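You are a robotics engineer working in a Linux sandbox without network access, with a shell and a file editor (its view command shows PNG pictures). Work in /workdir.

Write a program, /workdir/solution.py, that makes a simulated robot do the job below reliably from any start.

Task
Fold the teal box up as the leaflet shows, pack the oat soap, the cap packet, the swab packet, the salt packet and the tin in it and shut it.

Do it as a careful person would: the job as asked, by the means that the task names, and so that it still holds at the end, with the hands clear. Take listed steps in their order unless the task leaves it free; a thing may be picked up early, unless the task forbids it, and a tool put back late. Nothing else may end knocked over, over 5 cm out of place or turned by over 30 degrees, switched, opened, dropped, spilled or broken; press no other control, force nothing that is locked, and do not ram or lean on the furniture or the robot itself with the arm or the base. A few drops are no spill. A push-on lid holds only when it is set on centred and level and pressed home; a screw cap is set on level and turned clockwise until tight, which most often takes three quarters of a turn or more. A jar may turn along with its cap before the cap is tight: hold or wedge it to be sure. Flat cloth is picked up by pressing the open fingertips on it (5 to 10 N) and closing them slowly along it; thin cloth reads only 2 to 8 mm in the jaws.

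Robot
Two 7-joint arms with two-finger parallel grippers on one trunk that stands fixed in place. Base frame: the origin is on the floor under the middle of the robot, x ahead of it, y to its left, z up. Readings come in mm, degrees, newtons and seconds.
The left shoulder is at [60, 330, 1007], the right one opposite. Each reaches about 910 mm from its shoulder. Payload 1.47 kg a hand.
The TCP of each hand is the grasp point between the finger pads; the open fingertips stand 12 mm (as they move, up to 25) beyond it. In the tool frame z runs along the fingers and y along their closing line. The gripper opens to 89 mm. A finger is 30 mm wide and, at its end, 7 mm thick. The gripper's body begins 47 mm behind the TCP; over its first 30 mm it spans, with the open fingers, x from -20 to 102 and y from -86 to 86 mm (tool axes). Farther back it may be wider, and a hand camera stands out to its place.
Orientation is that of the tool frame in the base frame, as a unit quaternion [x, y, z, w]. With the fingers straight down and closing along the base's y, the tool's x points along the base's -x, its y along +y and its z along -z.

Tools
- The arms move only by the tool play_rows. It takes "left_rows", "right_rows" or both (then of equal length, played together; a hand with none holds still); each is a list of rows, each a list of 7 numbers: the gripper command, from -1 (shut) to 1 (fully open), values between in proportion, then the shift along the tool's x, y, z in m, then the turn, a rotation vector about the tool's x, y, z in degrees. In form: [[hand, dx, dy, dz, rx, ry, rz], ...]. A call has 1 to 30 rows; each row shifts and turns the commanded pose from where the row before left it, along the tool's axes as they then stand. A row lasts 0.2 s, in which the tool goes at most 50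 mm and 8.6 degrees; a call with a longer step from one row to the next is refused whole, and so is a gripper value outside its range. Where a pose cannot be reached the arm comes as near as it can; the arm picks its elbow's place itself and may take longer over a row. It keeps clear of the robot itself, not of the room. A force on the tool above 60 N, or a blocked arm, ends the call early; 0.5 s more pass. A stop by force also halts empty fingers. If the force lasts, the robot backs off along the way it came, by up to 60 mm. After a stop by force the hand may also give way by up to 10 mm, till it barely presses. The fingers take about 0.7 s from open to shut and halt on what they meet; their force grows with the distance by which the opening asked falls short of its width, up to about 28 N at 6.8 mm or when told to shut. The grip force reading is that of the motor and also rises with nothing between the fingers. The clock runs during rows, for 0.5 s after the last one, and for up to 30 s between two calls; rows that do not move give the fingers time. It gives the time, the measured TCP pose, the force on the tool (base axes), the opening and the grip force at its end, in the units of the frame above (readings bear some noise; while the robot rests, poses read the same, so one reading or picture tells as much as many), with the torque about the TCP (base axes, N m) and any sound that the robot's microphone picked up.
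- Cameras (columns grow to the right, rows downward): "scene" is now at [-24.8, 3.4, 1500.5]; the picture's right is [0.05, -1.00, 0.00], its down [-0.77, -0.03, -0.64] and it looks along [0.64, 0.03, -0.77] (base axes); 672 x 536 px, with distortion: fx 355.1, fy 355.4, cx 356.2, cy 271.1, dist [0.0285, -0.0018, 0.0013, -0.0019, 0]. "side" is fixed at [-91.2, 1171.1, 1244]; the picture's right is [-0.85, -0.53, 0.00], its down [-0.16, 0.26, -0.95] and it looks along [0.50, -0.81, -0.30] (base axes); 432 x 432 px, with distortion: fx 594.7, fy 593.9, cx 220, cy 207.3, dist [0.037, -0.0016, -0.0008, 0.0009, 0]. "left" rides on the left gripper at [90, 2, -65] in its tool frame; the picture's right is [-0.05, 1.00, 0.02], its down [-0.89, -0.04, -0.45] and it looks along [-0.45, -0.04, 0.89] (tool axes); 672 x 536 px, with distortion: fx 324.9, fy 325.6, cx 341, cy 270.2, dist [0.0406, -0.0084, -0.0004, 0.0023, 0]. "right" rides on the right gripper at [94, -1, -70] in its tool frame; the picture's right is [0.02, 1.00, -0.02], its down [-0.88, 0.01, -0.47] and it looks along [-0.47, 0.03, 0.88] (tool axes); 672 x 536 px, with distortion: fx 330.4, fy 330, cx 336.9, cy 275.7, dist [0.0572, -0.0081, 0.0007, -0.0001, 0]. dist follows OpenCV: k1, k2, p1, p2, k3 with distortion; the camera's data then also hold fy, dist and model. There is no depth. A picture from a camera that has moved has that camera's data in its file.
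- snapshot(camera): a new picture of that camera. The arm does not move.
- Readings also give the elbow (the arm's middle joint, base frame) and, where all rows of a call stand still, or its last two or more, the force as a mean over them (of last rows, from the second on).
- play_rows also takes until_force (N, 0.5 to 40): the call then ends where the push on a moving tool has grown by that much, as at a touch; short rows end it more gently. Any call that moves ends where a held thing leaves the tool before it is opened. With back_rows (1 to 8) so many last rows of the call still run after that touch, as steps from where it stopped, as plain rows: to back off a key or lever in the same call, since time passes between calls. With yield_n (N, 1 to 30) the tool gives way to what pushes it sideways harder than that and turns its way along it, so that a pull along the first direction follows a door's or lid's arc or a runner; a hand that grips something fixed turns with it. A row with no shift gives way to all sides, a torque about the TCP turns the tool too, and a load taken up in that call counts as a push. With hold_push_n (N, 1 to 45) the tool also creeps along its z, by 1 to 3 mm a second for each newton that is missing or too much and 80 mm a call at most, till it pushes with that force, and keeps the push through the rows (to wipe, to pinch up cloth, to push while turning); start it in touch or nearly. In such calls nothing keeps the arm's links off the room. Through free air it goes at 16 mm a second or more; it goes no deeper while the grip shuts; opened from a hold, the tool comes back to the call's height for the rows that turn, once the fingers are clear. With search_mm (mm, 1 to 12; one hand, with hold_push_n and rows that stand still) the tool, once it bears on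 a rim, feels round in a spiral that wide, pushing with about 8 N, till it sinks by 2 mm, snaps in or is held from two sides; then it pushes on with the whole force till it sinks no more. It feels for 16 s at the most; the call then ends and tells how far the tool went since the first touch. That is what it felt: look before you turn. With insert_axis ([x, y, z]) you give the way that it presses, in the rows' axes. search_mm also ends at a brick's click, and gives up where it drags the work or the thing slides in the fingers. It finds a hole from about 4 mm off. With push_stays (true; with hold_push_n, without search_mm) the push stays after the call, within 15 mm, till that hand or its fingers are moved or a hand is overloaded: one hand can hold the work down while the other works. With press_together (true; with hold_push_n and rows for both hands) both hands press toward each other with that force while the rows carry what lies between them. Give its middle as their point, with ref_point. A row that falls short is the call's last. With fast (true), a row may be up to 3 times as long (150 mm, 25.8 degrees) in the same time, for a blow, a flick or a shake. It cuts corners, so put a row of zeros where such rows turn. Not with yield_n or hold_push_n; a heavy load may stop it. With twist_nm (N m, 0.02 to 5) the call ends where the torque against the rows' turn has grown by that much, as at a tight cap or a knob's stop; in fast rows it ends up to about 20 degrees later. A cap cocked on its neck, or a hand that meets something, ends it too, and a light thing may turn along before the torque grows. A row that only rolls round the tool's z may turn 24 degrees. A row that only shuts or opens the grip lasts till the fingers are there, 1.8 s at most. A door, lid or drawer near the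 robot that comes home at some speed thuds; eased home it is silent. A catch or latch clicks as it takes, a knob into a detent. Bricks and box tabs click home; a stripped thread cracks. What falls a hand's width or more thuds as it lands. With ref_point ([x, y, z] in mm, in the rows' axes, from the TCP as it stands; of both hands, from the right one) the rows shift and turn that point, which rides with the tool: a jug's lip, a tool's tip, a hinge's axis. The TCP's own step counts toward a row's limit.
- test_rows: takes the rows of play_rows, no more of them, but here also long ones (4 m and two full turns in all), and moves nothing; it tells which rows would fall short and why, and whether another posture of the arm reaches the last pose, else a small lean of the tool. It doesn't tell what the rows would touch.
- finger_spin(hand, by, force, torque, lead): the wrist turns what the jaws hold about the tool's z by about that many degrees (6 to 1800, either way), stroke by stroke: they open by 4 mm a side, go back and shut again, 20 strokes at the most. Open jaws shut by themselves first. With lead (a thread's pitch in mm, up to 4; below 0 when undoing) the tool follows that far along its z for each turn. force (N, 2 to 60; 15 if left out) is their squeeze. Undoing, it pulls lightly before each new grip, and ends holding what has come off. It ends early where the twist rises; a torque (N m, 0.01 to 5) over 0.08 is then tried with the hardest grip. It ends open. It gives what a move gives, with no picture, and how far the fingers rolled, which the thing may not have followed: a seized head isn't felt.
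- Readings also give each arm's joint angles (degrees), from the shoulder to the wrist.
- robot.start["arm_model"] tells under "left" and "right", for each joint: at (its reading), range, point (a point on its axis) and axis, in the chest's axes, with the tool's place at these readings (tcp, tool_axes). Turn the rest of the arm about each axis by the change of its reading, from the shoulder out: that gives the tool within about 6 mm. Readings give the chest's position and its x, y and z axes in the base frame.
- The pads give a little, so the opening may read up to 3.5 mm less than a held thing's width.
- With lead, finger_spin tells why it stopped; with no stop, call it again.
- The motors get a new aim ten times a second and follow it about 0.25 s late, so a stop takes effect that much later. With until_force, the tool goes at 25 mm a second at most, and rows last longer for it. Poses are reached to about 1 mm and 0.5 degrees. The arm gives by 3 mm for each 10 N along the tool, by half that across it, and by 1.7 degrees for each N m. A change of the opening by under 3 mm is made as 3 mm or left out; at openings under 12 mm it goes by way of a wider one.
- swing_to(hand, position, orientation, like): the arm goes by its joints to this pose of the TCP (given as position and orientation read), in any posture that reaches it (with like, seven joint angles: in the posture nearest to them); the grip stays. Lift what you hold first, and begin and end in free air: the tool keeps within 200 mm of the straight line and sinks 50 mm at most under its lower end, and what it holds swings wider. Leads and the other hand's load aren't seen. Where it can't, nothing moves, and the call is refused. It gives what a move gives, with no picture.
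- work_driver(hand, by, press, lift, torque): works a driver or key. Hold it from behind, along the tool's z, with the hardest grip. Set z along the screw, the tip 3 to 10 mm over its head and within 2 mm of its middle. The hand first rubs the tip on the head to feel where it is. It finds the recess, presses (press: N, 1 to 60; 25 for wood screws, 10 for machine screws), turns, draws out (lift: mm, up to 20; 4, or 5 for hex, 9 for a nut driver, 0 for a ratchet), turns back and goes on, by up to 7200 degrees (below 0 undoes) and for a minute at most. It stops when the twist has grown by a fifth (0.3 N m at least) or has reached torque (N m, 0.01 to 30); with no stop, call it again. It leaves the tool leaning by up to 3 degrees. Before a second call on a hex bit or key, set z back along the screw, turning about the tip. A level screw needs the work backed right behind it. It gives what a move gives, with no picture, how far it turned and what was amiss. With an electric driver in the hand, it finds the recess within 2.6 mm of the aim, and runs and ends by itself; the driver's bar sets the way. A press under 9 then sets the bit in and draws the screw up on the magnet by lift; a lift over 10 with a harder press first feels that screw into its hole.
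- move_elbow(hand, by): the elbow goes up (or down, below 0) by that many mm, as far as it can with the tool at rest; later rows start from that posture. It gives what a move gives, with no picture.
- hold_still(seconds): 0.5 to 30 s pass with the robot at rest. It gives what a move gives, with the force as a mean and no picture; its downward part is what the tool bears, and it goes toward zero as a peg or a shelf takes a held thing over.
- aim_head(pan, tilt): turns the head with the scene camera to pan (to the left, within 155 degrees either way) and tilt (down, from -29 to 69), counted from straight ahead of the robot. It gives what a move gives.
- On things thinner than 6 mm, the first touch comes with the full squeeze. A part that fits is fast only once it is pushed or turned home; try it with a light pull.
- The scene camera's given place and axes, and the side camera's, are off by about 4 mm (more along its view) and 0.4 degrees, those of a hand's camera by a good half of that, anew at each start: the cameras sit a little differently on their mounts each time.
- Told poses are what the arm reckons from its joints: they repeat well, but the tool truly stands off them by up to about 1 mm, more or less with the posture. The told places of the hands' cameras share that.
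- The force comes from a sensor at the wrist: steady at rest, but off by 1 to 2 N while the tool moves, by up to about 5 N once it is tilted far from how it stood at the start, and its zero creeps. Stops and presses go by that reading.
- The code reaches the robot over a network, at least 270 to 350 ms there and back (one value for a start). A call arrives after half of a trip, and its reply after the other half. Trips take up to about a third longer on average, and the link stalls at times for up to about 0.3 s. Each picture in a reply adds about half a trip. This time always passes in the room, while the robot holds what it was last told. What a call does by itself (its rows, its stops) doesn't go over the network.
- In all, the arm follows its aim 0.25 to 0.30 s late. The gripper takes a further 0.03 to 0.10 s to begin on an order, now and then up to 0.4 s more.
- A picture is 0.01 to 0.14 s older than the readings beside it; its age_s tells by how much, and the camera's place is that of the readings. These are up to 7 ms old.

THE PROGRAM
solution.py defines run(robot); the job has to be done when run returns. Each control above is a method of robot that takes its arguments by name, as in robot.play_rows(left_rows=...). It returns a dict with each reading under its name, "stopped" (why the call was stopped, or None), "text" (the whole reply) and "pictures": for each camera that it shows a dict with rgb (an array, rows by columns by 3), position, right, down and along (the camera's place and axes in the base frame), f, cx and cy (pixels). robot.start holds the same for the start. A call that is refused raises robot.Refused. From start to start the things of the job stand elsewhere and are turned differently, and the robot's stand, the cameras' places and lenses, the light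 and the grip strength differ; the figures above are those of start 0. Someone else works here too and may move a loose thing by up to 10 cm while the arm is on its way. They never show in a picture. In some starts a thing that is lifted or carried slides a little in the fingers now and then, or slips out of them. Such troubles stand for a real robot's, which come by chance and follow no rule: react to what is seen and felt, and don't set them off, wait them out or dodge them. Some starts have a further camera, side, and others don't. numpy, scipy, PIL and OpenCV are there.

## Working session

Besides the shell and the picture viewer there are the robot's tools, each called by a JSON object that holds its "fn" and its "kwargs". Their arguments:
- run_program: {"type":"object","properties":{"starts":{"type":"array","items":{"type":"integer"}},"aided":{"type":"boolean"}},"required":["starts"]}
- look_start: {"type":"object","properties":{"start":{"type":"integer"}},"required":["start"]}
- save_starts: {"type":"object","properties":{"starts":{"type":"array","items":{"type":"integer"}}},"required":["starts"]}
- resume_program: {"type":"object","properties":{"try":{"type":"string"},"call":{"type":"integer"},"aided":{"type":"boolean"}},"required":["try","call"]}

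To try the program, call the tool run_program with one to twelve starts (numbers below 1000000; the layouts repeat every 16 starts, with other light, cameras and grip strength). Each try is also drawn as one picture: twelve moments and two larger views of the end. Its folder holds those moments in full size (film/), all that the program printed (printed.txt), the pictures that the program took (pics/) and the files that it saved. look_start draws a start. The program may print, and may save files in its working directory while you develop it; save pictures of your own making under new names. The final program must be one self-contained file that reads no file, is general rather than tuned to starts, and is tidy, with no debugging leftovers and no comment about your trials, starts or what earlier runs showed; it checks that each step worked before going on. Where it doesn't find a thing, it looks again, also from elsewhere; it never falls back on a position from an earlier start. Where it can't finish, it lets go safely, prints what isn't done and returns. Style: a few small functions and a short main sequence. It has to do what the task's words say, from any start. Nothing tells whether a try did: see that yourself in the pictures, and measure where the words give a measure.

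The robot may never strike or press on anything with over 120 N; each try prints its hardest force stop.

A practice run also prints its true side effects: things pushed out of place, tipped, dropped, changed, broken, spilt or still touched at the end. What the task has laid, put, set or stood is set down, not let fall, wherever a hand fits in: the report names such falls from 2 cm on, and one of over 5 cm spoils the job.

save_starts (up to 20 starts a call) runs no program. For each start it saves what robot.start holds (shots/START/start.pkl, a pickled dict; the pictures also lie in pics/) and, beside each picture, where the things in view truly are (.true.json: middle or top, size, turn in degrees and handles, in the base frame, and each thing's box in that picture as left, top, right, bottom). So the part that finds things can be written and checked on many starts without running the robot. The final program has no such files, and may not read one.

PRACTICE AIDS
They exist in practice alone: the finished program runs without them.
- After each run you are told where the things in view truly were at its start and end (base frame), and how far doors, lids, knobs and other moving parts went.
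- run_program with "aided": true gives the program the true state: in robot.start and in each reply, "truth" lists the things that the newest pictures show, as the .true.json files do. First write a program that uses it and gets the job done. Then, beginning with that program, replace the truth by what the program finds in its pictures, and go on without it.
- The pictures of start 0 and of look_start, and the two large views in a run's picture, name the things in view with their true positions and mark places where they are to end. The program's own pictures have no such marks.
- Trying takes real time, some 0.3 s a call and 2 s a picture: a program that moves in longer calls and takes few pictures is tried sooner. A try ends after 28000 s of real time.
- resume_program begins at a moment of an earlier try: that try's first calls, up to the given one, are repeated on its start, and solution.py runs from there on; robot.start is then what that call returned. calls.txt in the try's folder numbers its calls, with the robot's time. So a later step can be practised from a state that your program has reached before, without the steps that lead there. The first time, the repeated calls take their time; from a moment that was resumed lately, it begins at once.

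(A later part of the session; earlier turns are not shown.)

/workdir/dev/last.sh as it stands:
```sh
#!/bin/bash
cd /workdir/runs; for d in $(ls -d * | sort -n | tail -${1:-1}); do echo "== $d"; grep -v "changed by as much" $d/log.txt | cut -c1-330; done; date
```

{"fn": "run_program", "kwargs": {"starts": [0,1,2,3], "aided": true}}

```text
start 0: the program ran to its end; ended at 62 s after 30 calls; force stops 0; side effects: none; picture: runs/058_start0/film.png
truly, at the start (base frame, mm): teal box middle [584.0, 24.0, 744.0], turned 27.0 degrees; oat soap middle [700.0, 462.0, 752.0], turned 68.0 degrees; teal box inside top [583.0, 25.0, 745.0], turned 27.0 degrees; cap packet middle [617.0, -381.0, 752.0], turned -132.0 degrees; swab packet middle [457.0, 432.0, 752.0], turned 65.0 degrees; salt packet middle [766.0, -243.0, 753.0], turned 56.0 degrees; tin middle [596.0, -233.0, 752.0], turned 86.0 degrees; teal box left lid wing middle [389.0, 181.0, 744.0], turned to 0.0 degrees (shut 90.0, open 0.0); teal box lid middle [481.0, 224.0, 744.0], turned to 0.0 degrees (shut 90.0, open 0.0); teal box left back ear middle [434.0, 75.0, 744.0], turned to 0.0 degrees (shut 90.0, open 0.0); teal box lid flap middle [432.0, 319.0, 744.0], turned to 0.0 degrees (shut 90.0, open 0.0); teal box back wall middle [531.0, 126.0, 744.0], turned to -0.0 degrees (shut 90.0, open 0.0); teal box right lid wing middle [569.0, 274.0, 744.0], turned to 0.0 degrees (shut 90.0, open 0.0); teal box right back ear middle [630.0, 176.0, 744.0], turned to 0.0 degrees (shut 90.0, open 0.0); teal box left side middle [485.0, -26.0, 744.0], turned to -0.0 degrees (shut 90.0, open 0.0); teal box right side middle [682.0, 75.0, 744.0], turned to -0.0 degrees (shut 90.0, open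 0.0)
truly, at the end (base frame, mm): teal box middle [584.0, 24.0, 744.0], turned 27.0 degrees; oat soap middle [700.0, 462.0, 752.0], turned 68.0 degrees; teal box inside top [583.0, 25.0, 745.0], turned 27.0 degrees; cap packet middle [617.0, -381.0, 752.0], turned -132.0 degrees; swab packet middle [457.0, 432.0, 752.0], turned 65.0 degrees; salt packet middle [766.0, -243.0, 753.0], turned 56.0 degrees; tin middle [596.0, -233.0, 752.0], turned 86.0 degrees; teal box lid flap middle [432.0, 319.0, 744.0], turned to 0.0 degrees (shut 90.0, open 0.0)
truly, parts that move: teal box left lid wing turns from 90 (shut) to 0 (open) degrees: 0 at the start, 0 to 0 on the way, 0 at the end; teal box lid turns from 90 (shut) to 0 (open) degrees: 0 at the start, 0 to 0 on the way, 0 at the end; teal box left back ear turns from 90 (shut) to 0 (open) degrees: 0 at the start, 0 to 0 on the way, 0 at the end; teal box lid flap turns from 90 (shut) to 0 (open) degrees: 0 at the start, 0 to 0 on the way, 0 at the end; teal box back wall turns from 90 (shut) to 0 (open) degrees: -0 at the start, -0 to -0 on the way, -0 at the end; teal box right lid wing turns from 90 (shut) to 0 (open) degrees: 0 at the start, 0 to 0 on the way, 0 at the end; teal box right back ear turns from 90 (shut) to 0 (open) degrees: 0 at the start, 0 to 0 on the way, 0 at the end; teal box left side turns from 90 (shut) to 0 (open) degrees: -0 at the start, -0 to -0 on the way, -0 at the end

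start 1: the program ran to its end; ended at 64 s after 30 calls; force stops 0; side effects: none; picture: runs/058_start1/film.png
truly, at the start (base frame, mm): teal box middle [609.0, -215.0, 746.0], turned -15.0 degrees; oat soap middle [825.0, 206.0, 755.0], turned 73.0 degrees; teal box inside top [609.0, -213.0, 747.0], turned -15.0 degrees; cap packet middle [539.0, -588.0, 754.0], turned -31.0 degrees; swab packet middle [454.0, -450.0, 754.0], turned 98.0 degrees; salt packet middle [597.0, 237.0, 755.0], turned -133.0 degrees; tin middle [754.0, -457.0, 755.0], turned -32.0 degrees; teal box left back ear middle [531.0, -77.0, 746.0], turned to 0.0 degrees (shut 90.0, open 0.0); teal box left lid wing middle [569.0, 32.0, 746.0], turned to 0.0 degrees (shut 90.0, open 0.0); teal box left side middle [502.0, -186.0, 746.0], turned to -0.0 degrees (shut 90.0, open 0.0); teal box back wall middle [638.0, -104.0, 746.0], turned to -0.0 degrees (shut 90.0, open 0.0); teal box lid middle [666.0, 3.0, 746.0], turned to 0.0 degrees (shut 90.0, open 0.0); teal box left front ear middle [473.0, -297.0, 746.0], turned to -0.0 degrees (shut 90.0, open 0.0); teal box lid flap middle [694.0, 105.0, 746.0], turned to 0.0 degrees (shut 90.0, open 0.0); teal box inner wall middle [565.0, -382.0, 746.0], turned to -0.0 degrees (shut 90.0, open 0.0); teal box wall top middle [572.0, -353.0, 746.0], turned to -0.0 degrees (shut 90.0, open 0.0)
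truly, at the end (base frame, mm): teal box middle [609.0, -215.0, 746.0], turned -15.0 degrees; oat soap middle [825.0, 206.0, 755.0], turned 73.0 degrees; teal box inside top [609.0, -213.0, 747.0], turned -15.0 degrees; cap packet middle [539.0, -588.0, 754.0], turned -31.0 degrees; swab packet middle [454.0, -450.0, 754.0], turned 98.0 degrees; salt packet middle [597.0, 237.0, 755.0], turned -133.0 degrees; tin middle [754.0, -457.0, 755.0], turned -32.0 degrees; teal box inner wall middle [565.0, -382.0, 746.0], turned to -0.0 degrees (shut 90.0, open 0.0); teal box left front ear middle [473.0, -297.0, 746.0], turned to -0.0 degrees (shut 90.0, open 0.0)
truly, parts that move: teal box left back ear turns from 90 (shut) to 0 (open) degrees: 0 at the start, 0 to 0 on the way, 0 at the end; teal box left lid wing turns from 90 (shut) to 0 (open) degrees: 0 at the start, 0 to 0 on the way, 0 at the end; teal box left side turns from 90 (shut) to 0 (open) degrees: -0 at the start, -0 to -0 on the way, -0 at the end; teal box back wall turns from 90 (shut) to 0 (open) degrees: -0 at the start, -0 to -0 on the way, -0 at the end; teal box lid turns from 90 (shut) to 0 (open) degrees: 0 at the start, 0 to 0 on the way, 0 at the end; teal box left front ear turns from 90 (shut) to 0 (open) degrees: -0 at the start, -0 to -0 on the way, -0 at the end; teal box lid flap turns from 90 (shut) to 0 (open) degrees: 0 at the start, 0 to 0 on the way, 0 at the end; teal box inner wall turns from 90 (shut) to 0 (open) degrees: -0 at the start, -0 to -0 on the way, -0 at the end

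start 2: the program ran to its end; ended at 65 s after 30 calls; force stops 0; side effects: none; picture: runs/058_start2/film.png
truly, at the start (base frame, mm): teal box middle [537.0, -25.0, 740.0], turned 31.0 degrees; oat soap middle [438.0, 391.0, 748.0], turned 14.0 degrees; teal box inside top [536.0, -24.0, 741.0], turned 31.0 degrees; cap packet middle [702.0, -275.0, 748.0], turned 3.0 degrees; swab packet middle [844.0, -213.0, 748.0], turned 38.0 degrees; salt packet middle [504.0, -289.0, 748.0], turned 47.0 degrees; tin middle [569.0, 358.0, 748.0], turned -33.0 degrees; teal box right lid wing middle [508.0, 223.0, 740.0], turned to 0.0 degrees (shut 90.0, open 0.0); teal box inner wall middle [624.0, -173.0, 740.0], turned to -0.0 degrees (shut 90.0, open 0.0); teal box wall top middle [610.0, -149.0, 740.0], turned to -0.0 degrees (shut 90.0, open 0.0); teal box left front ear middle [500.0, -179.0, 740.0], turned to -0.0 degrees (shut 90.0, open 0.0); teal box lid middle [422.0, 169.0, 740.0], turned to -0.0 degrees (shut 90.0, open 0.0); teal box right back ear middle [574.0, 129.0, 740.0], turned to 0.0 degrees (shut 90.0, open 0.0); teal box front wall middle [595.0, -123.0, 740.0], turned to -0.0 degrees (shut 90.0, open 0.0); teal box lid flap middle [368.0, 260.0, 740.0], turned to 0.0 degrees (shut 90.0, open 0.0); teal box back wall middle [479.0, 73.0, 740.0], turned to -0.0 degrees (shut 90.0, open 0.0)
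truly, at the end (base frame, mm): teal box middle [537.0, -25.0, 740.0], turned 31.0 degrees; oat soap middle [438.0, 391.0, 748.0], turned 14.0 degrees; teal box inside top [536.0, -24.0, 741.0], turned 31.0 degrees; cap packet middle [702.0, -275.0, 748.0], turned 3.0 degrees; swab packet middle [844.0, -213.0, 748.0], turned 38.0 degrees; salt packet middle [504.0, -289.0, 748.0], turned 47.0 degrees; tin middle [569.0, 358.0, 748.0], turned -33.0 degrees
truly, parts that move: teal box right lid wing turns from 90 (shut) to 0 (open) degrees: 0 at the start, 0 to 0 on the way, 0 at the end; teal box inner wall turns from 90 (shut) to 0 (open) degrees: -0 at the start, -0 to -0 on the way, -0 at the end; teal box wall top turns from 90 (shut) to 0 (open) degrees: -0 at the start, -0 to -0 on the way, -0 at the end; teal box left front ear turns from 90 (shut) to 0 (open) degrees: -0 at the start, -0 to -0 on the way, -0 at the end; teal box lid turns from 90 (shut) to 0 (open) degrees: -0 at the start, -0 to -0 on the way, -0 at the end; teal box right back ear turns from 90 (shut) to 0 (open) degrees: 0 at the start, 0 to 0 on the way, 0 at the end; teal box front wall turns from 90 (shut) to 0 (open) degrees: -0 at the start, -0 to -0 on the way, -0 at the end; teal box lid flap turns from 90 (shut) to 0 (open) degrees: 0 at the start, 0 to 0 on the way, 0 at the end

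start 3: the program ran to its end; ended at 64 s after 30 calls; force stops 0; side effects: none; picture: runs/058_start3/film.png
truly, at the start (base frame, mm): teal box middle [446.0, -73.0, 750.0], turned -21.0 degrees; oat soap middle [381.0, -348.0, 759.0], turned 174.0 degrees; teal box inside top [447.0, -72.0, 751.0], turned -21.0 degrees; cap packet middle [494.0, 341.0, 758.0], turned -98.0 degrees; swab packet middle [567.0, -319.0, 759.0], turned 68.0 degrees; salt packet middle [652.0, 328.0, 759.0], turned -27.0 degrees; tin middle [627.0, -388.0, 758.0], turned -40.0 degrees; teal box right front ear middle [509.0, -219.0, 750.0], turned to -0.0 degrees (shut 90.0, open 0.0); teal box inner wall middle [385.0, -234.0, 750.0], turned to -0.0 degrees (shut 90.0, open 0.0); teal box wall top middle [395.0, -207.0, 750.0], turned to -0.0 degrees (shut 90.0, open 0.0); teal box front wall middle [406.0, -180.0, 750.0], turned to -0.0 degrees (shut 90.0, open 0.0); teal box right side middle [550.0, -113.0, 750.0], turned to -0.0 degrees (shut 90.0, open 0.0); teal box left lid wing middle [433.0, 176.0, 750.0], turned to 0.0 degrees (shut 90.0, open 0.0); teal box left front ear middle [303.0, -140.0, 750.0], turned to -0.0 degrees (shut 90.0, open 0.0); teal box lid middle [527.0, 137.0, 750.0], turned to 0.0 degrees (shut 90.0, open 0.0); teal box left back ear middle [384.0, 72.0, 750.0], turned to 0.0 degrees (shut 90.0, open 0.0)
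truly, at the end (base frame, mm): teal box middle [446.0, -73.0, 750.0], turned -21.0 degrees; oat soap middle [381.0, -348.0, 759.0], turned 174.0 degrees; teal box inside top [447.0, -72.0, 751.0], turned -21.0 degrees; cap packet middle [494.0, 341.0, 758.0], turned -98.0 degrees; swab packet middle [567.0, -319.0, 759.0], turned 68.0 degrees; salt packet middle [652.0, 328.0, 759.0], turned -27.0 degrees; tin middle [627.0, -388.0, 758.0], turned -40.0 degrees
truly, parts that move: teal box right front ear turns from 90 (shut) to 0 (open) degrees: -0 at the start, -0 to -0 on the way, -0 at the end; teal box inner wall turns from 90 (shut) to 0 (open) degrees: -0 at the start, -0 to -0 on the way, -0 at the end; teal box wall top turns from 90 (shut) to 0 (open) degrees: -0 at the start, -0 to -0 on the way, -0 at the end; teal box front wall turns from 90 (shut) to 0 (open) degrees: -0 at the start, -0 to -0 on the way, -0 at the end; teal box right side turns from 90 (shut) to 0 (open) degrees: -0 at the start, -0 to -0 on the way, -0 at the end; teal box left lid wing turns from 90 (shut) to 0 (open) degrees: 0 at the start, 0 to 0 on the way, 0 at the end; teal box left front ear turns from 90 (shut) to 0 (open) degrees: -0 at the start, -0 to -0 on the way, -0 at the end; teal box lid turns from 90 (shut) to 0 (open) degrees: 0 at the start, 0 to 0 on the way, 0 at the end
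```

```bash
cd /workdir && dev/last.sh 4
```

```text
== 058_start0
5.8 [ 329.7  560.4 1074.5] [-38.7, -24.0, -1.5, 122.7, -0.4, 81.4, -39.9]
11.6 [ 330.  -560.  1074.1] [-38.2, -24.0, -1.9, 122.7, -0.6, 81.4, -39.7]
18.2 [ 550.    88.8 1057. ] [-16.9, 21.4, 54.7, 84.3, -17.7, 83.8, 127.8]
24.8 [ 550.    92.8 1057. ] [-31.5, 42.1, 87.9, 83.5, -42.2, 93.5, -37.3]
oat soap 29.3 [545.8 430.2 891.5] [-106.8, 38.0, 90.4, 141.4, -103.5, 26.4, 74.9]
swab packet 31.9 [457.  432.  866.3] [-104.7, 41.5, 96.3, 134.7, -48.5, 61.8, 36.3]
40.8 [ 552.3   94.4 1059.3] [21.4, 46.4, 47.5, 44.3, -33.5, 96.6, 142.8]
47.3 [ 551.2   90.1 1055.3] [16.2, 52.4, 67.0, 43.4, -48.6, 102.0, -33.3]
cap packet 51.5 [ 617.  -381.   866.3] [-56.6, 42.0, 64.0, 101.3, -42.0, 64.6, 26.9]
salt packet 54.1 [ 609.8 -262.3  892.5] [-55.4, 18.9, 55.5, 129.4, -91.0, 6.7, 74.5]
tin 56.9 [ 596.  -233.   866.3] [-43.8, 39.4, 65.1, 105.5, -40.8, 62.5, 26.5]
== 058_start1
5.6 [ 330.   560.2 1074.5] [-38.7, -24.1, -1.3, 122.7, -0.7, 81.4, -39.9]
10.3 [ 329.5 -560.1 1074.1] [-38.9, -24.0, -1.3, 122.6, -0.4, 81.5, -40.1]
18.4 [ 572.3 -153.9 1075.8] [25.1, 47.1, 46.8, 42.9, -37.3, 84.4, 145.3]
25.0 [ 569.8 -151.6 1046.6] [19.9, 54.7, 65.7, 42.8, -51.8, 89.6, -30.9]
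oat soap 29.9 [669.6 231.2 894.5] [-42.0, 28.7, 49.0, 117.4, -80.3, 12.5, 62.0]
salt packet 33.2 [597.  237.  869.3] [-43.8, 38.2, 64.3, 105.2, -39.1, 62.0, 25.8]
41.6 [ 560.  -140.6 1059. ] [-22.5, 16.5, 51.4, 88.0, -13.2, 81.6, 119.8]
48.7 [ 560.  -144.6 1059. ] [-39.9, 35.6, 84.8, 86.5, -35.7, 89.9, -46.0]
cap packet 53.5 [ 539.  -588.   868.3] [-77.9, 33.9, 58.1, 105.9, -33.7, 59.4, 22.4]
swab packet 55.8 [ 454.  -450.   868.3] [-115.0, 16.0, 99.2, 136.9, -21.8, 47.8, 16.6]
tin 58.6 [ 599.2 -428.7  894.5] [-42.5, 10.7, 22.4, 131.3, -80.3, -2.9, 69.9]
== 058_start2
6.2 [ 330.   560.4 1074.8] [-37.8, -24.0, -2.1, 122.6, -0.9, 81.5, -39.6]
11.1 [ 330.1 -560.  1074.1] [-39.2, -23.9, -1.1, 122.5, -0.3, 81.5, -40.1]
18.8 [ 498.4   37.3 1053. ] [-23.9, 21.0, 70.1, 91.1, -20.2, 81.9, 138.0]
25.5 [ 498.4   41.3 1053. ] [-28.7, 49.9, 99.0, 88.5, -50.0, 97.9, -24.1]
oat soap 30.5 [438.  391.  862.3] [-101.8, 57.0, 101.1, 138.7, -59.7, 72.4, 44.4]
tin 32.9 [569.  358.  862.3] [-70.2, 56.8, 84.9, 111.5, -59.6, 74.5, 38.8]
41.5 [ 498.4   41.3 1053. ] [-94.6, -35.8, 111.1, 75.0, 32.8, 90.4, 111.2]
47.9 [ 498.4   37.3 1053. ] [-110.9, -22.9, 141.5, 78.2, 14.0, 83.5, -58.6]
cap packet 53.0 [ 545.2 -288.4  887.5] [-66.3, 13.2, 86.2, 145.4, 69.9, -21.0, -65.9]
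swab packet 55.4 [ 688.3 -236.2  887.5] [-24.7, 41.0, 55.5, 98.8, 99.8, -33.9, -114.6]
salt packet 58.1 [ 504.  -289.   862.3] [-37.1, 48.8, 68.7, 97.9, 130.9, -68.7, -140.8]
== 058_start3
5.8 [ 329.7  559.7 1073.9] [-38.4, -24.1, -1.5, 122.8, -0.9, 81.4, -39.7]
10.6 [ 330.1 -559.9 1074.3] [-38.8, -24.1, -1.1, 122.8, -0.7, 81.3, -39.7]
18.1 [ 472.9   -5.  1063. ] [-81.7, -29.0, 101.0, 86.6, 28.4, 87.4, 109.5]
25.4 [ 472.9   -1.  1063. ] [-99.3, -14.5, 130.8, 88.1, 11.2, 82.3, -58.8]
cap packet 29.7 [494.  341.  872.3] [-111.4, -2.3, 109.7, 132.6, 3.3, 46.5, -2.4]
salt packet 33.2 [494.6 328.5 898.5] [-55.2, -25.0, 66.9, 151.9, 100.8, 11.9, -78.9]
41.7 [ 472.9   -1.  1063. ] [-81.0, -28.1, 100.6, 87.5, 27.9, 87.2, 109.7]
48.2 [ 472.9   -5.  1063. ] [-97.5, -13.1, 129.2, 89.8, 10.4, 81.4, -59.3]
oat soap 52.1 [ 381.  -348.   873.3] [-132.9, 32.5, 129.4, 153.2, -30.8, 53.0, 24.3]
swab packet 55.4 [ 567.  -319.   873.3] [-124.9, -23.3, 121.5, 115.8, 24.8, 54.2, -17.5]
tin 57.3 [ 627.  -388.   872.3] [-142.0, -36.5, 126.0, 99.0, 33.6, 62.1, -21.6]
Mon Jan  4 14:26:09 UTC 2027
```

```bash
cd /workdir && ls && ls dev src && cat src/1_core.py
```

```text
dev
pics
runs
shots
solution.py
src
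start0
tmp
dev:
back053.py
close055.py
close056.py
crease_pinned.py
e1.py
e2.py
e3.py
e4.py
e5.py
e6.py
e7.py
e8.py
e9.py
last.sh
latch042.py
lib0.py
lib1.py
mont.py
roll_iwfirst.py
survey.py
vis.py
x1.py
x2.py

src:
1_core.py
"""Fold the teal box, pack the five things in it and shut it.

Lengths are in mm, angles in degrees and forces in newtons. The box frame has its
origin in the middle of the box's floor, x pointing away from the robot and y towards
the lid. One hand pins the card while the other folds it: the "front" hand works at the
front wall's end of the blank, the "rear" hand at the lid's end.
"""
from collections import namedtuple

import cv2
import numpy as np
from scipy.optimize import least_squares
from scipy.spatial.transform import Rotation as Rot


class Trouble(Exception):
    """A step did not work out."""


def vec(*values):
    return np.array(values, float)


def ray(angle):
    return vec(np.cos(np.radians(angle)), np.sin(np.radians(angle)))


def bearing(v):
    return float(np.degrees(np.arctan2(v[1], v[0])))


def nearest(angle, to, period=360):
    return to + (angle - to + period / 2) % period - period / 2


def spin(axis, angle):
    return Rot.from_rotvec(np.multiply(axis, angle), degrees=True)


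def steps(start, end, size):
    return np.linspace(start, end, 2 + int(abs(end - start) / size))


def blend(keys, count):
    """Rows of numbers that lead through the keys in so many steps each."""
    return [row for a, b in zip(keys, keys[1:]) for row in np.linspace(a, b, count + 1)[1:]]


# ---------------------------------------------------------------- arms

UP = vec(0, 0, 1)
TIP = vec(0, 0, 24.3)       # middle of the shut fingers' end, in the tool frame
TOE = vec(15, 0, 24.3)      # its edge on the camera's side
HEEL = vec(-15, 0, 24.3)    # its other edge
LENS = vec(92, 0, -67)
LENS_TILT = 27
FAST, SLOW = 45, 11         # mm a row, in free air and near things

# The tool, turned by `turn`, has its point `at` on `point`; it gets there at `pace`.
Pose = namedtuple('Pose', 'point turn at gap pace', defaults=(TIP, 0, SLOW))


def tool(heading, lean=0, towards=0):
    """Fingers down, the camera on the side `heading`, the wrist leaning `towards`."""
    return spin(vec(*ray(towards + 90), 0), lean) * spin(UP, heading) * spin((1, 0, 0), 180)


def lean_and_heading(turn):
    shaft = -turn.apply(UP)
    lean = vec(*ray(bearing(shaft) + 90), 0) * np.degrees(np.arccos(np.clip(shaft[2], -1, 1)))
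    return lean, bearing((spin(lean, -1) * turn).apply((1, 0, 0)))


def finger_length(gap):
    return float(np.interp(gap, (0, 11, 22, 44, 67, 89), (24.3, 25.1, 24.9, 23.3, 19.2, 12)))


class Arm:
    """One arm, with the pose that it was last told to take."""

    def __init__(self, rig, name):
        self.rig, self.name = rig, name
        self.side = 1 if name == 'left' else -1
        self.shoulder = vec(60, 330 * self.side, 1007)
        self.gap = self.read('finger_gap')
        self.sync()

    def read(self, key):
        return self.rig.reply[f'{self.name}_{key}']

    def force(self):
        return vec(*self.read('force'))

    def where(self, at=TIP):
        return self.read('position') + Rot.from_quat(self.read('orientation')).apply(at)

    def sync(self):
        self.tcp, self.turn = vec(*self.read('position')), Rot.from_quat(self.read('orientation'))

    def stretch(self, tcp, turn):
        """Distance from the shoulder to the wrist's bending joint."""
        offset = turn.inv().apply(tcp - self.shoulder) - 247 * UP
        return np.hypot(np.hypot(*offset[:2]) - 76, offset[2])

    def resolve(self, pose):
        """TCP and turn for a pose, leaning towards the shoulder where the reach needs it."""
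        axis = vec(*ray(bearing(pose.point - self.shoulder) - 90), 0)
        for lean in np.arange(0, 45, .5):
            turn = spin(axis, lean) * pose.turn
            tcp = pose.point - turn.apply(pose.at)
            if self.stretch(tcp, turn) < 637:
                break
        return tcp, turn

    def route(self, poses):
        """The poses, filled in to one (tcp, turn, gap) a row."""
        forearm = self.where(-247 * UP) - self.read('elbow')
        tcp, (lean, heading) = self.tcp, lean_and_heading(self.turn)
        heading = nearest(heading, bearing(forearm) + self.side * self.read('joint angles')[6])
        route = []
        for pose in poses:
            goal, turn = self.resolve(pose)
            to_lean, to_heading = lean_and_heading(turn)
            to_heading = nearest(to_heading, heading)
            if abs(to_heading - heading) > 40:    # go round the way that the wrist allows
                to_heading = nearest(to_heading, bearing(goal - self.shoulder) - 10 * self.side)
            swing = np.hypot(np.linalg.norm(to_lean - lean), to_heading - heading)
            count = int(max(np.linalg.norm(goal - tcp) / pose.pace, swing / 7.2)) + 1
            for f in np.arange(1, count + 1) / count:
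                turn = spin(lean + f * (to_lean - lean), 1) * tool(heading + f * (to_heading - heading))
                route.append((tcp + f * (goal - tcp), turn, pose.gap))
            tcp, lean, heading = goal, to_lean, to_heading
        return route

    def row(self, tcp, turn, gap):
        shift = self.turn.inv().apply(tcp - self.tcp) / 1000
        roll = (self.turn.inv() * turn).as_rotvec(degrees=True)
        self.tcp, self.turn, self.gap = tcp, turn, gap
        return [float(v) for v in (np.clip(gap / 44.4 - 1, -1, 1), *shift, *roll)]

    def moved(self, shift=0, **changes):
        """The present pose, shifted."""
        return Pose(self.tcp + shift, self.turn, 0 * UP, self.gap)._replace(**changes)

    def follow(self, *poses, **options):
        return self.rig.follow({self: poses}, **options)

    def give(self, force):
        """How far the arm yields to a force on the tool."""
        out = self.tcp - self.shoulder
        span, axes = np.hypot(*out[:2]), spin(UP, bearing(out))
        compliance = vec((550, 0, .48 * span), (0, 1.65 * span, 0), (.48 * span, 0, 1.13 * span))
        return axes.apply(compliance @ axes.inv().apply(force) / 1000)

    def press(self, newtons):
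        """Bear down on what is under the fingers."""
        for _ in range(5):
            self.follow(self.moved(-self.give(newtons * UP - self.force()), pace=5))
            if self.force()[2] > .8 * newtons:
                return
        raise Trouble('the fingers found nothing to press on')

    def settle(self, pose):
        """Go to a pose in free air by the joints, with the elbow up."""
        tcp, turn = self.resolve(pose)
        out = bearing(tcp - self.shoulder)
        roll = nearest(lean_and_heading(turn)[1] - out, -10 * self.side)
        self.rig.reply = self.rig.robot.swing_to(
            hand=self.name, position=tcp.tolist(), orientation=turn.as_quat().tolist(),
            like=[-self.side * out, 0, 0, 115, 0, 65, self.side * roll])
        self.rig.wait()
        self.sync()

    def park(self):
        self.settle(Pose(vec(330, 560 * self.side, 1050), tool(0)))


class Rig:
    """The robot, with its latest readings."""

    def __init__(self, robot):
        self.robot = robot
        self.wait()
        self.arms = self.left, self.right = Arm(self, 'left'), Arm(self, 'right')
        self.clicks = 0
        self.mount_errors = {name: np.zeros(6) for name in ('left', 'right', 'scene')}

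    def wait(self, seconds=.5):
        self.reply = self.robot.hold_still(seconds=seconds)

    def follow(self, plans, dwell=0, **options):
        """Lead arms through their poses together. Tells whether a wanted touch ended it."""
        routes = {arm: arm.route(poses) for arm, poses in plans.items()}
        count = max(map(len, routes.values())) + int(dwell * 5)
        for first in range(0, count, 30):
            part = range(first, min(count, first + 30))
            rows = {f'{arm.name}_rows': [arm.row(*route[min(i, len(route) - 1)]) for i in part]
                    for arm, route in routes.items()}
            self.reply = self.robot.play_rows(**rows, **options)
            self.clicks += self.reply['text'].count('click')
            stop = self.reply['stopped']
            if stop or 'out of reach' in self.reply['text']:
                for arm in self.arms if stop else routes:
                    arm.sync()
                if stop and 'until_force' in options:
                    return True
                raise Trouble(stop or 'a pose is out of reach')
        return False

    def look(self, camera):
        picture = self.robot.snapshot(camera=camera)['pictures'][camera]
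        return View(picture, self.mount_errors[camera])
```

```bash
cd /workdir && cat dev/survey.py && cat dev/vis.py && cat dev/last.sh && cat dev/mont.py
```

```text
import pickle
LOG = open('log.txt', 'w')
def log(*a): print(*a, file=LOG, flush=True)
np.set_printoptions(suppress=True, precision=1, linewidth=200)
def run(robot):
    rig = Rig(robot); data = []; T = {}
    def snap(cam, tag):
        r = robot.snapshot(camera=cam)
        data.append(dict(tag=tag, cam=cam, pic=r['pictures'][cam], reply={k: v for k, v in rig.reply.items() if k not in ('pictures',)}))
    def tr():
        for t in rig.reply.get('truth', []):
            if t['name'] in T and np.linalg.norm(vec(*t.get('centre', [0])) - T[t['name']].get('centre', [0])) > 3: log('MOVED', rig.reply['t'], t['name'], T[t['name']]['centre'], t['centre'])
            T[t['name']] = t
        if data and 'truth' not in data[-1]: data[-1]['truth'] = dict(T)
    for a in rig.arms: a.park(); log(rig.reply['t'], a.tcp, a.read('joint angles'))
    rig.reply = robot.aim_head(pan=0, tilt=52)
    snap('scene', 'scene'); rig.wait(); tr()
    c = vec(*T['teal box']['centre']); c[:2] += 75 * ray(T['teal box']['yaw'] + 90)
    def lookout(p, h, heading): return Pose(p + h * UP, tool(heading, LENS_TILT, heading + 180), LENS, 89, FAST)
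    for a in rig.arms:
        try:
            for hd in (90 * a.side, -90 * a.side):
                a.follow(Pose(vec(min(c[0], 560), c[1] + 90 * np.sign(hd), c[2] + 380), tool(hd), LENS, 89, FAST)); tr(); snap(a.name, 'blank'); log(rig.reply['t'], a.tcp, a.read('joint angles'))
            for n in ('oat soap', 'cap packet', 'swab packet', 'salt packet', 'tin'):
                p = vec(*T[n]['centre'])
                if p[1] * a.side > 0:
                    out = bearing(p - a.shoulder)
                    if p[0] > 640: pose = Pose(p - 130 * vec(*ray(out), 0) + 250 * UP, tool(out, 40, out + 180), LENS, 89, FAST)
                    else: pose = Pose(p + 90 * UP, tool(out), TIP, 89, FAST)
                    a.follow(pose); tr(); snap(a.name, n); log(n, rig.reply['t'], a.tcp, a.read('joint angles'))
        except Trouble as e: log('TROUBLE', e, rig.reply['text'][:300])
        a.park(); tr()
    pickle.dump(data, open('survey.pkl', 'wb'))
import cv2, numpy as np, pickle, json
from scipy.spatial.transform import Rotation as Rot
def project(p, P):
    P = np.asarray(P, float); d = P - np.array(p['position'])
    z = d @ np.array(p['along']); x = d @ np.array(p['right']) / z; y = d @ np.array(p['down']) / z
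    k1, k2, p1, p2, k3 = p['dist']; r2 = np.minimum(x * x + y * y, 3)
    k = 1 + k1 * r2 + k2 * r2 ** 2
    u = x * k + 2 * p1 * x * y + p2 * (r2 + 2 * x * x); v = y * k + p1 * (r2 + 2 * y * y) + 2 * p2 * x * y
    out = np.stack([u * p['f'] + p['cx'], v * p['fy'] + p['cy']], -1)
    out[z <= 0] = -1000
    return out
def rect(p, o, ex, ey, xr, yr, s):
    X, Y = np.meshgrid(np.arange(xr[0], xr[1], 1 / s), np.arange(yr[0], yr[1], 1 / s))
    uv = project(p, np.array(o) + X[..., None] * np.array(ex) + Y[..., None] * np.array(ey)).astype(np.float32)
    return cv2.remap(np.ascontiguousarray(p['rgb'][:, :, ::-1]), uv[..., 0], uv[..., 1], cv2.INTER_CUBIC)
def grid(im, xr, yr, s, d=10, lab=20):
    ov = im.copy()
    for x in range(int(np.ceil(xr[0] / d)) * d, xr[1], d):
        cv2.line(ov, (int((x - xr[0]) * s), 0), (int((x - xr[0]) * s), im.shape[0]), (0, 0, 255) if x % 50 == 0 else (255, 255, 0), 1)
    for y in range(int(np.ceil(yr[0] / d)) * d, yr[1], d):
        cv2.line(ov, (0, int((y - yr[0]) * s)), (im.shape[1], int((y - yr[0]) * s)), (0, 0, 255) if y % 50 == 0 else (255, 255, 0), 1)
    im = cv2.addWeighted(im, .78, ov, .22, 0)
    for x in range(int(np.ceil(xr[0] / lab)) * lab, xr[1], lab): cv2.putText(im, str(x), (int((x - xr[0]) * s), 10), 0, .35, (0, 0, 255))
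    for y in range(int(np.ceil(yr[0] / lab)) * lab, yr[1], lab): cv2.putText(im, str(y), (0, int((y - yr[0]) * s)), 0, .35, (0, 0, 255))
    return im
#!/bin/bash
cd /workdir/runs; for d in $(ls -d * | sort -n | tail -${1:-1}); do echo "== $d"; grep -v "changed by as much" $d/log.txt | cut -c1-330; done; date
import sys, glob, os, cv2, numpy as np
# mont.py [run|-] cols scale  names...
runs = sorted(glob.glob('/workdir/runs/*'))
d = runs[-1] if sys.argv[1] == '-' else [r for r in runs if os.path.basename(r).startswith(sys.argv[1])][0]
cols, sc = int(sys.argv[2]), float(sys.argv[3])
fs = [f for f in sorted(glob.glob(d + '/pics/*.png')) if not os.path.basename(f).startswith('000')]
if len(sys.argv) > 4: fs = eval('[fs[i] for i in np.r_[%s]]' % sys.argv[4])
ims = []
for f in fs:
    im = cv2.imread(f)
    if 'scene' in f: im = im[130:450, 140:540]
    if 'side' in f: im = im[90:330, 110:410]
    im = cv2.resize(im, (int(672 * sc), int(536 * sc)), interpolation=cv2.INTER_CUBIC)
    cv2.putText(im, os.path.basename(f)[:-4], (5, 15), 0, .5, (0, 0, 255), 1); ims.append(im)
ims += [ims[0] * 0] * (-len(ims) % cols)
cv2.imwrite('/workdir/tmp/a.png', np.vstack([np.hstack(ims[i:i + cols]) for i in range(0, len(ims), cols)]))
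print(len(fs))
```

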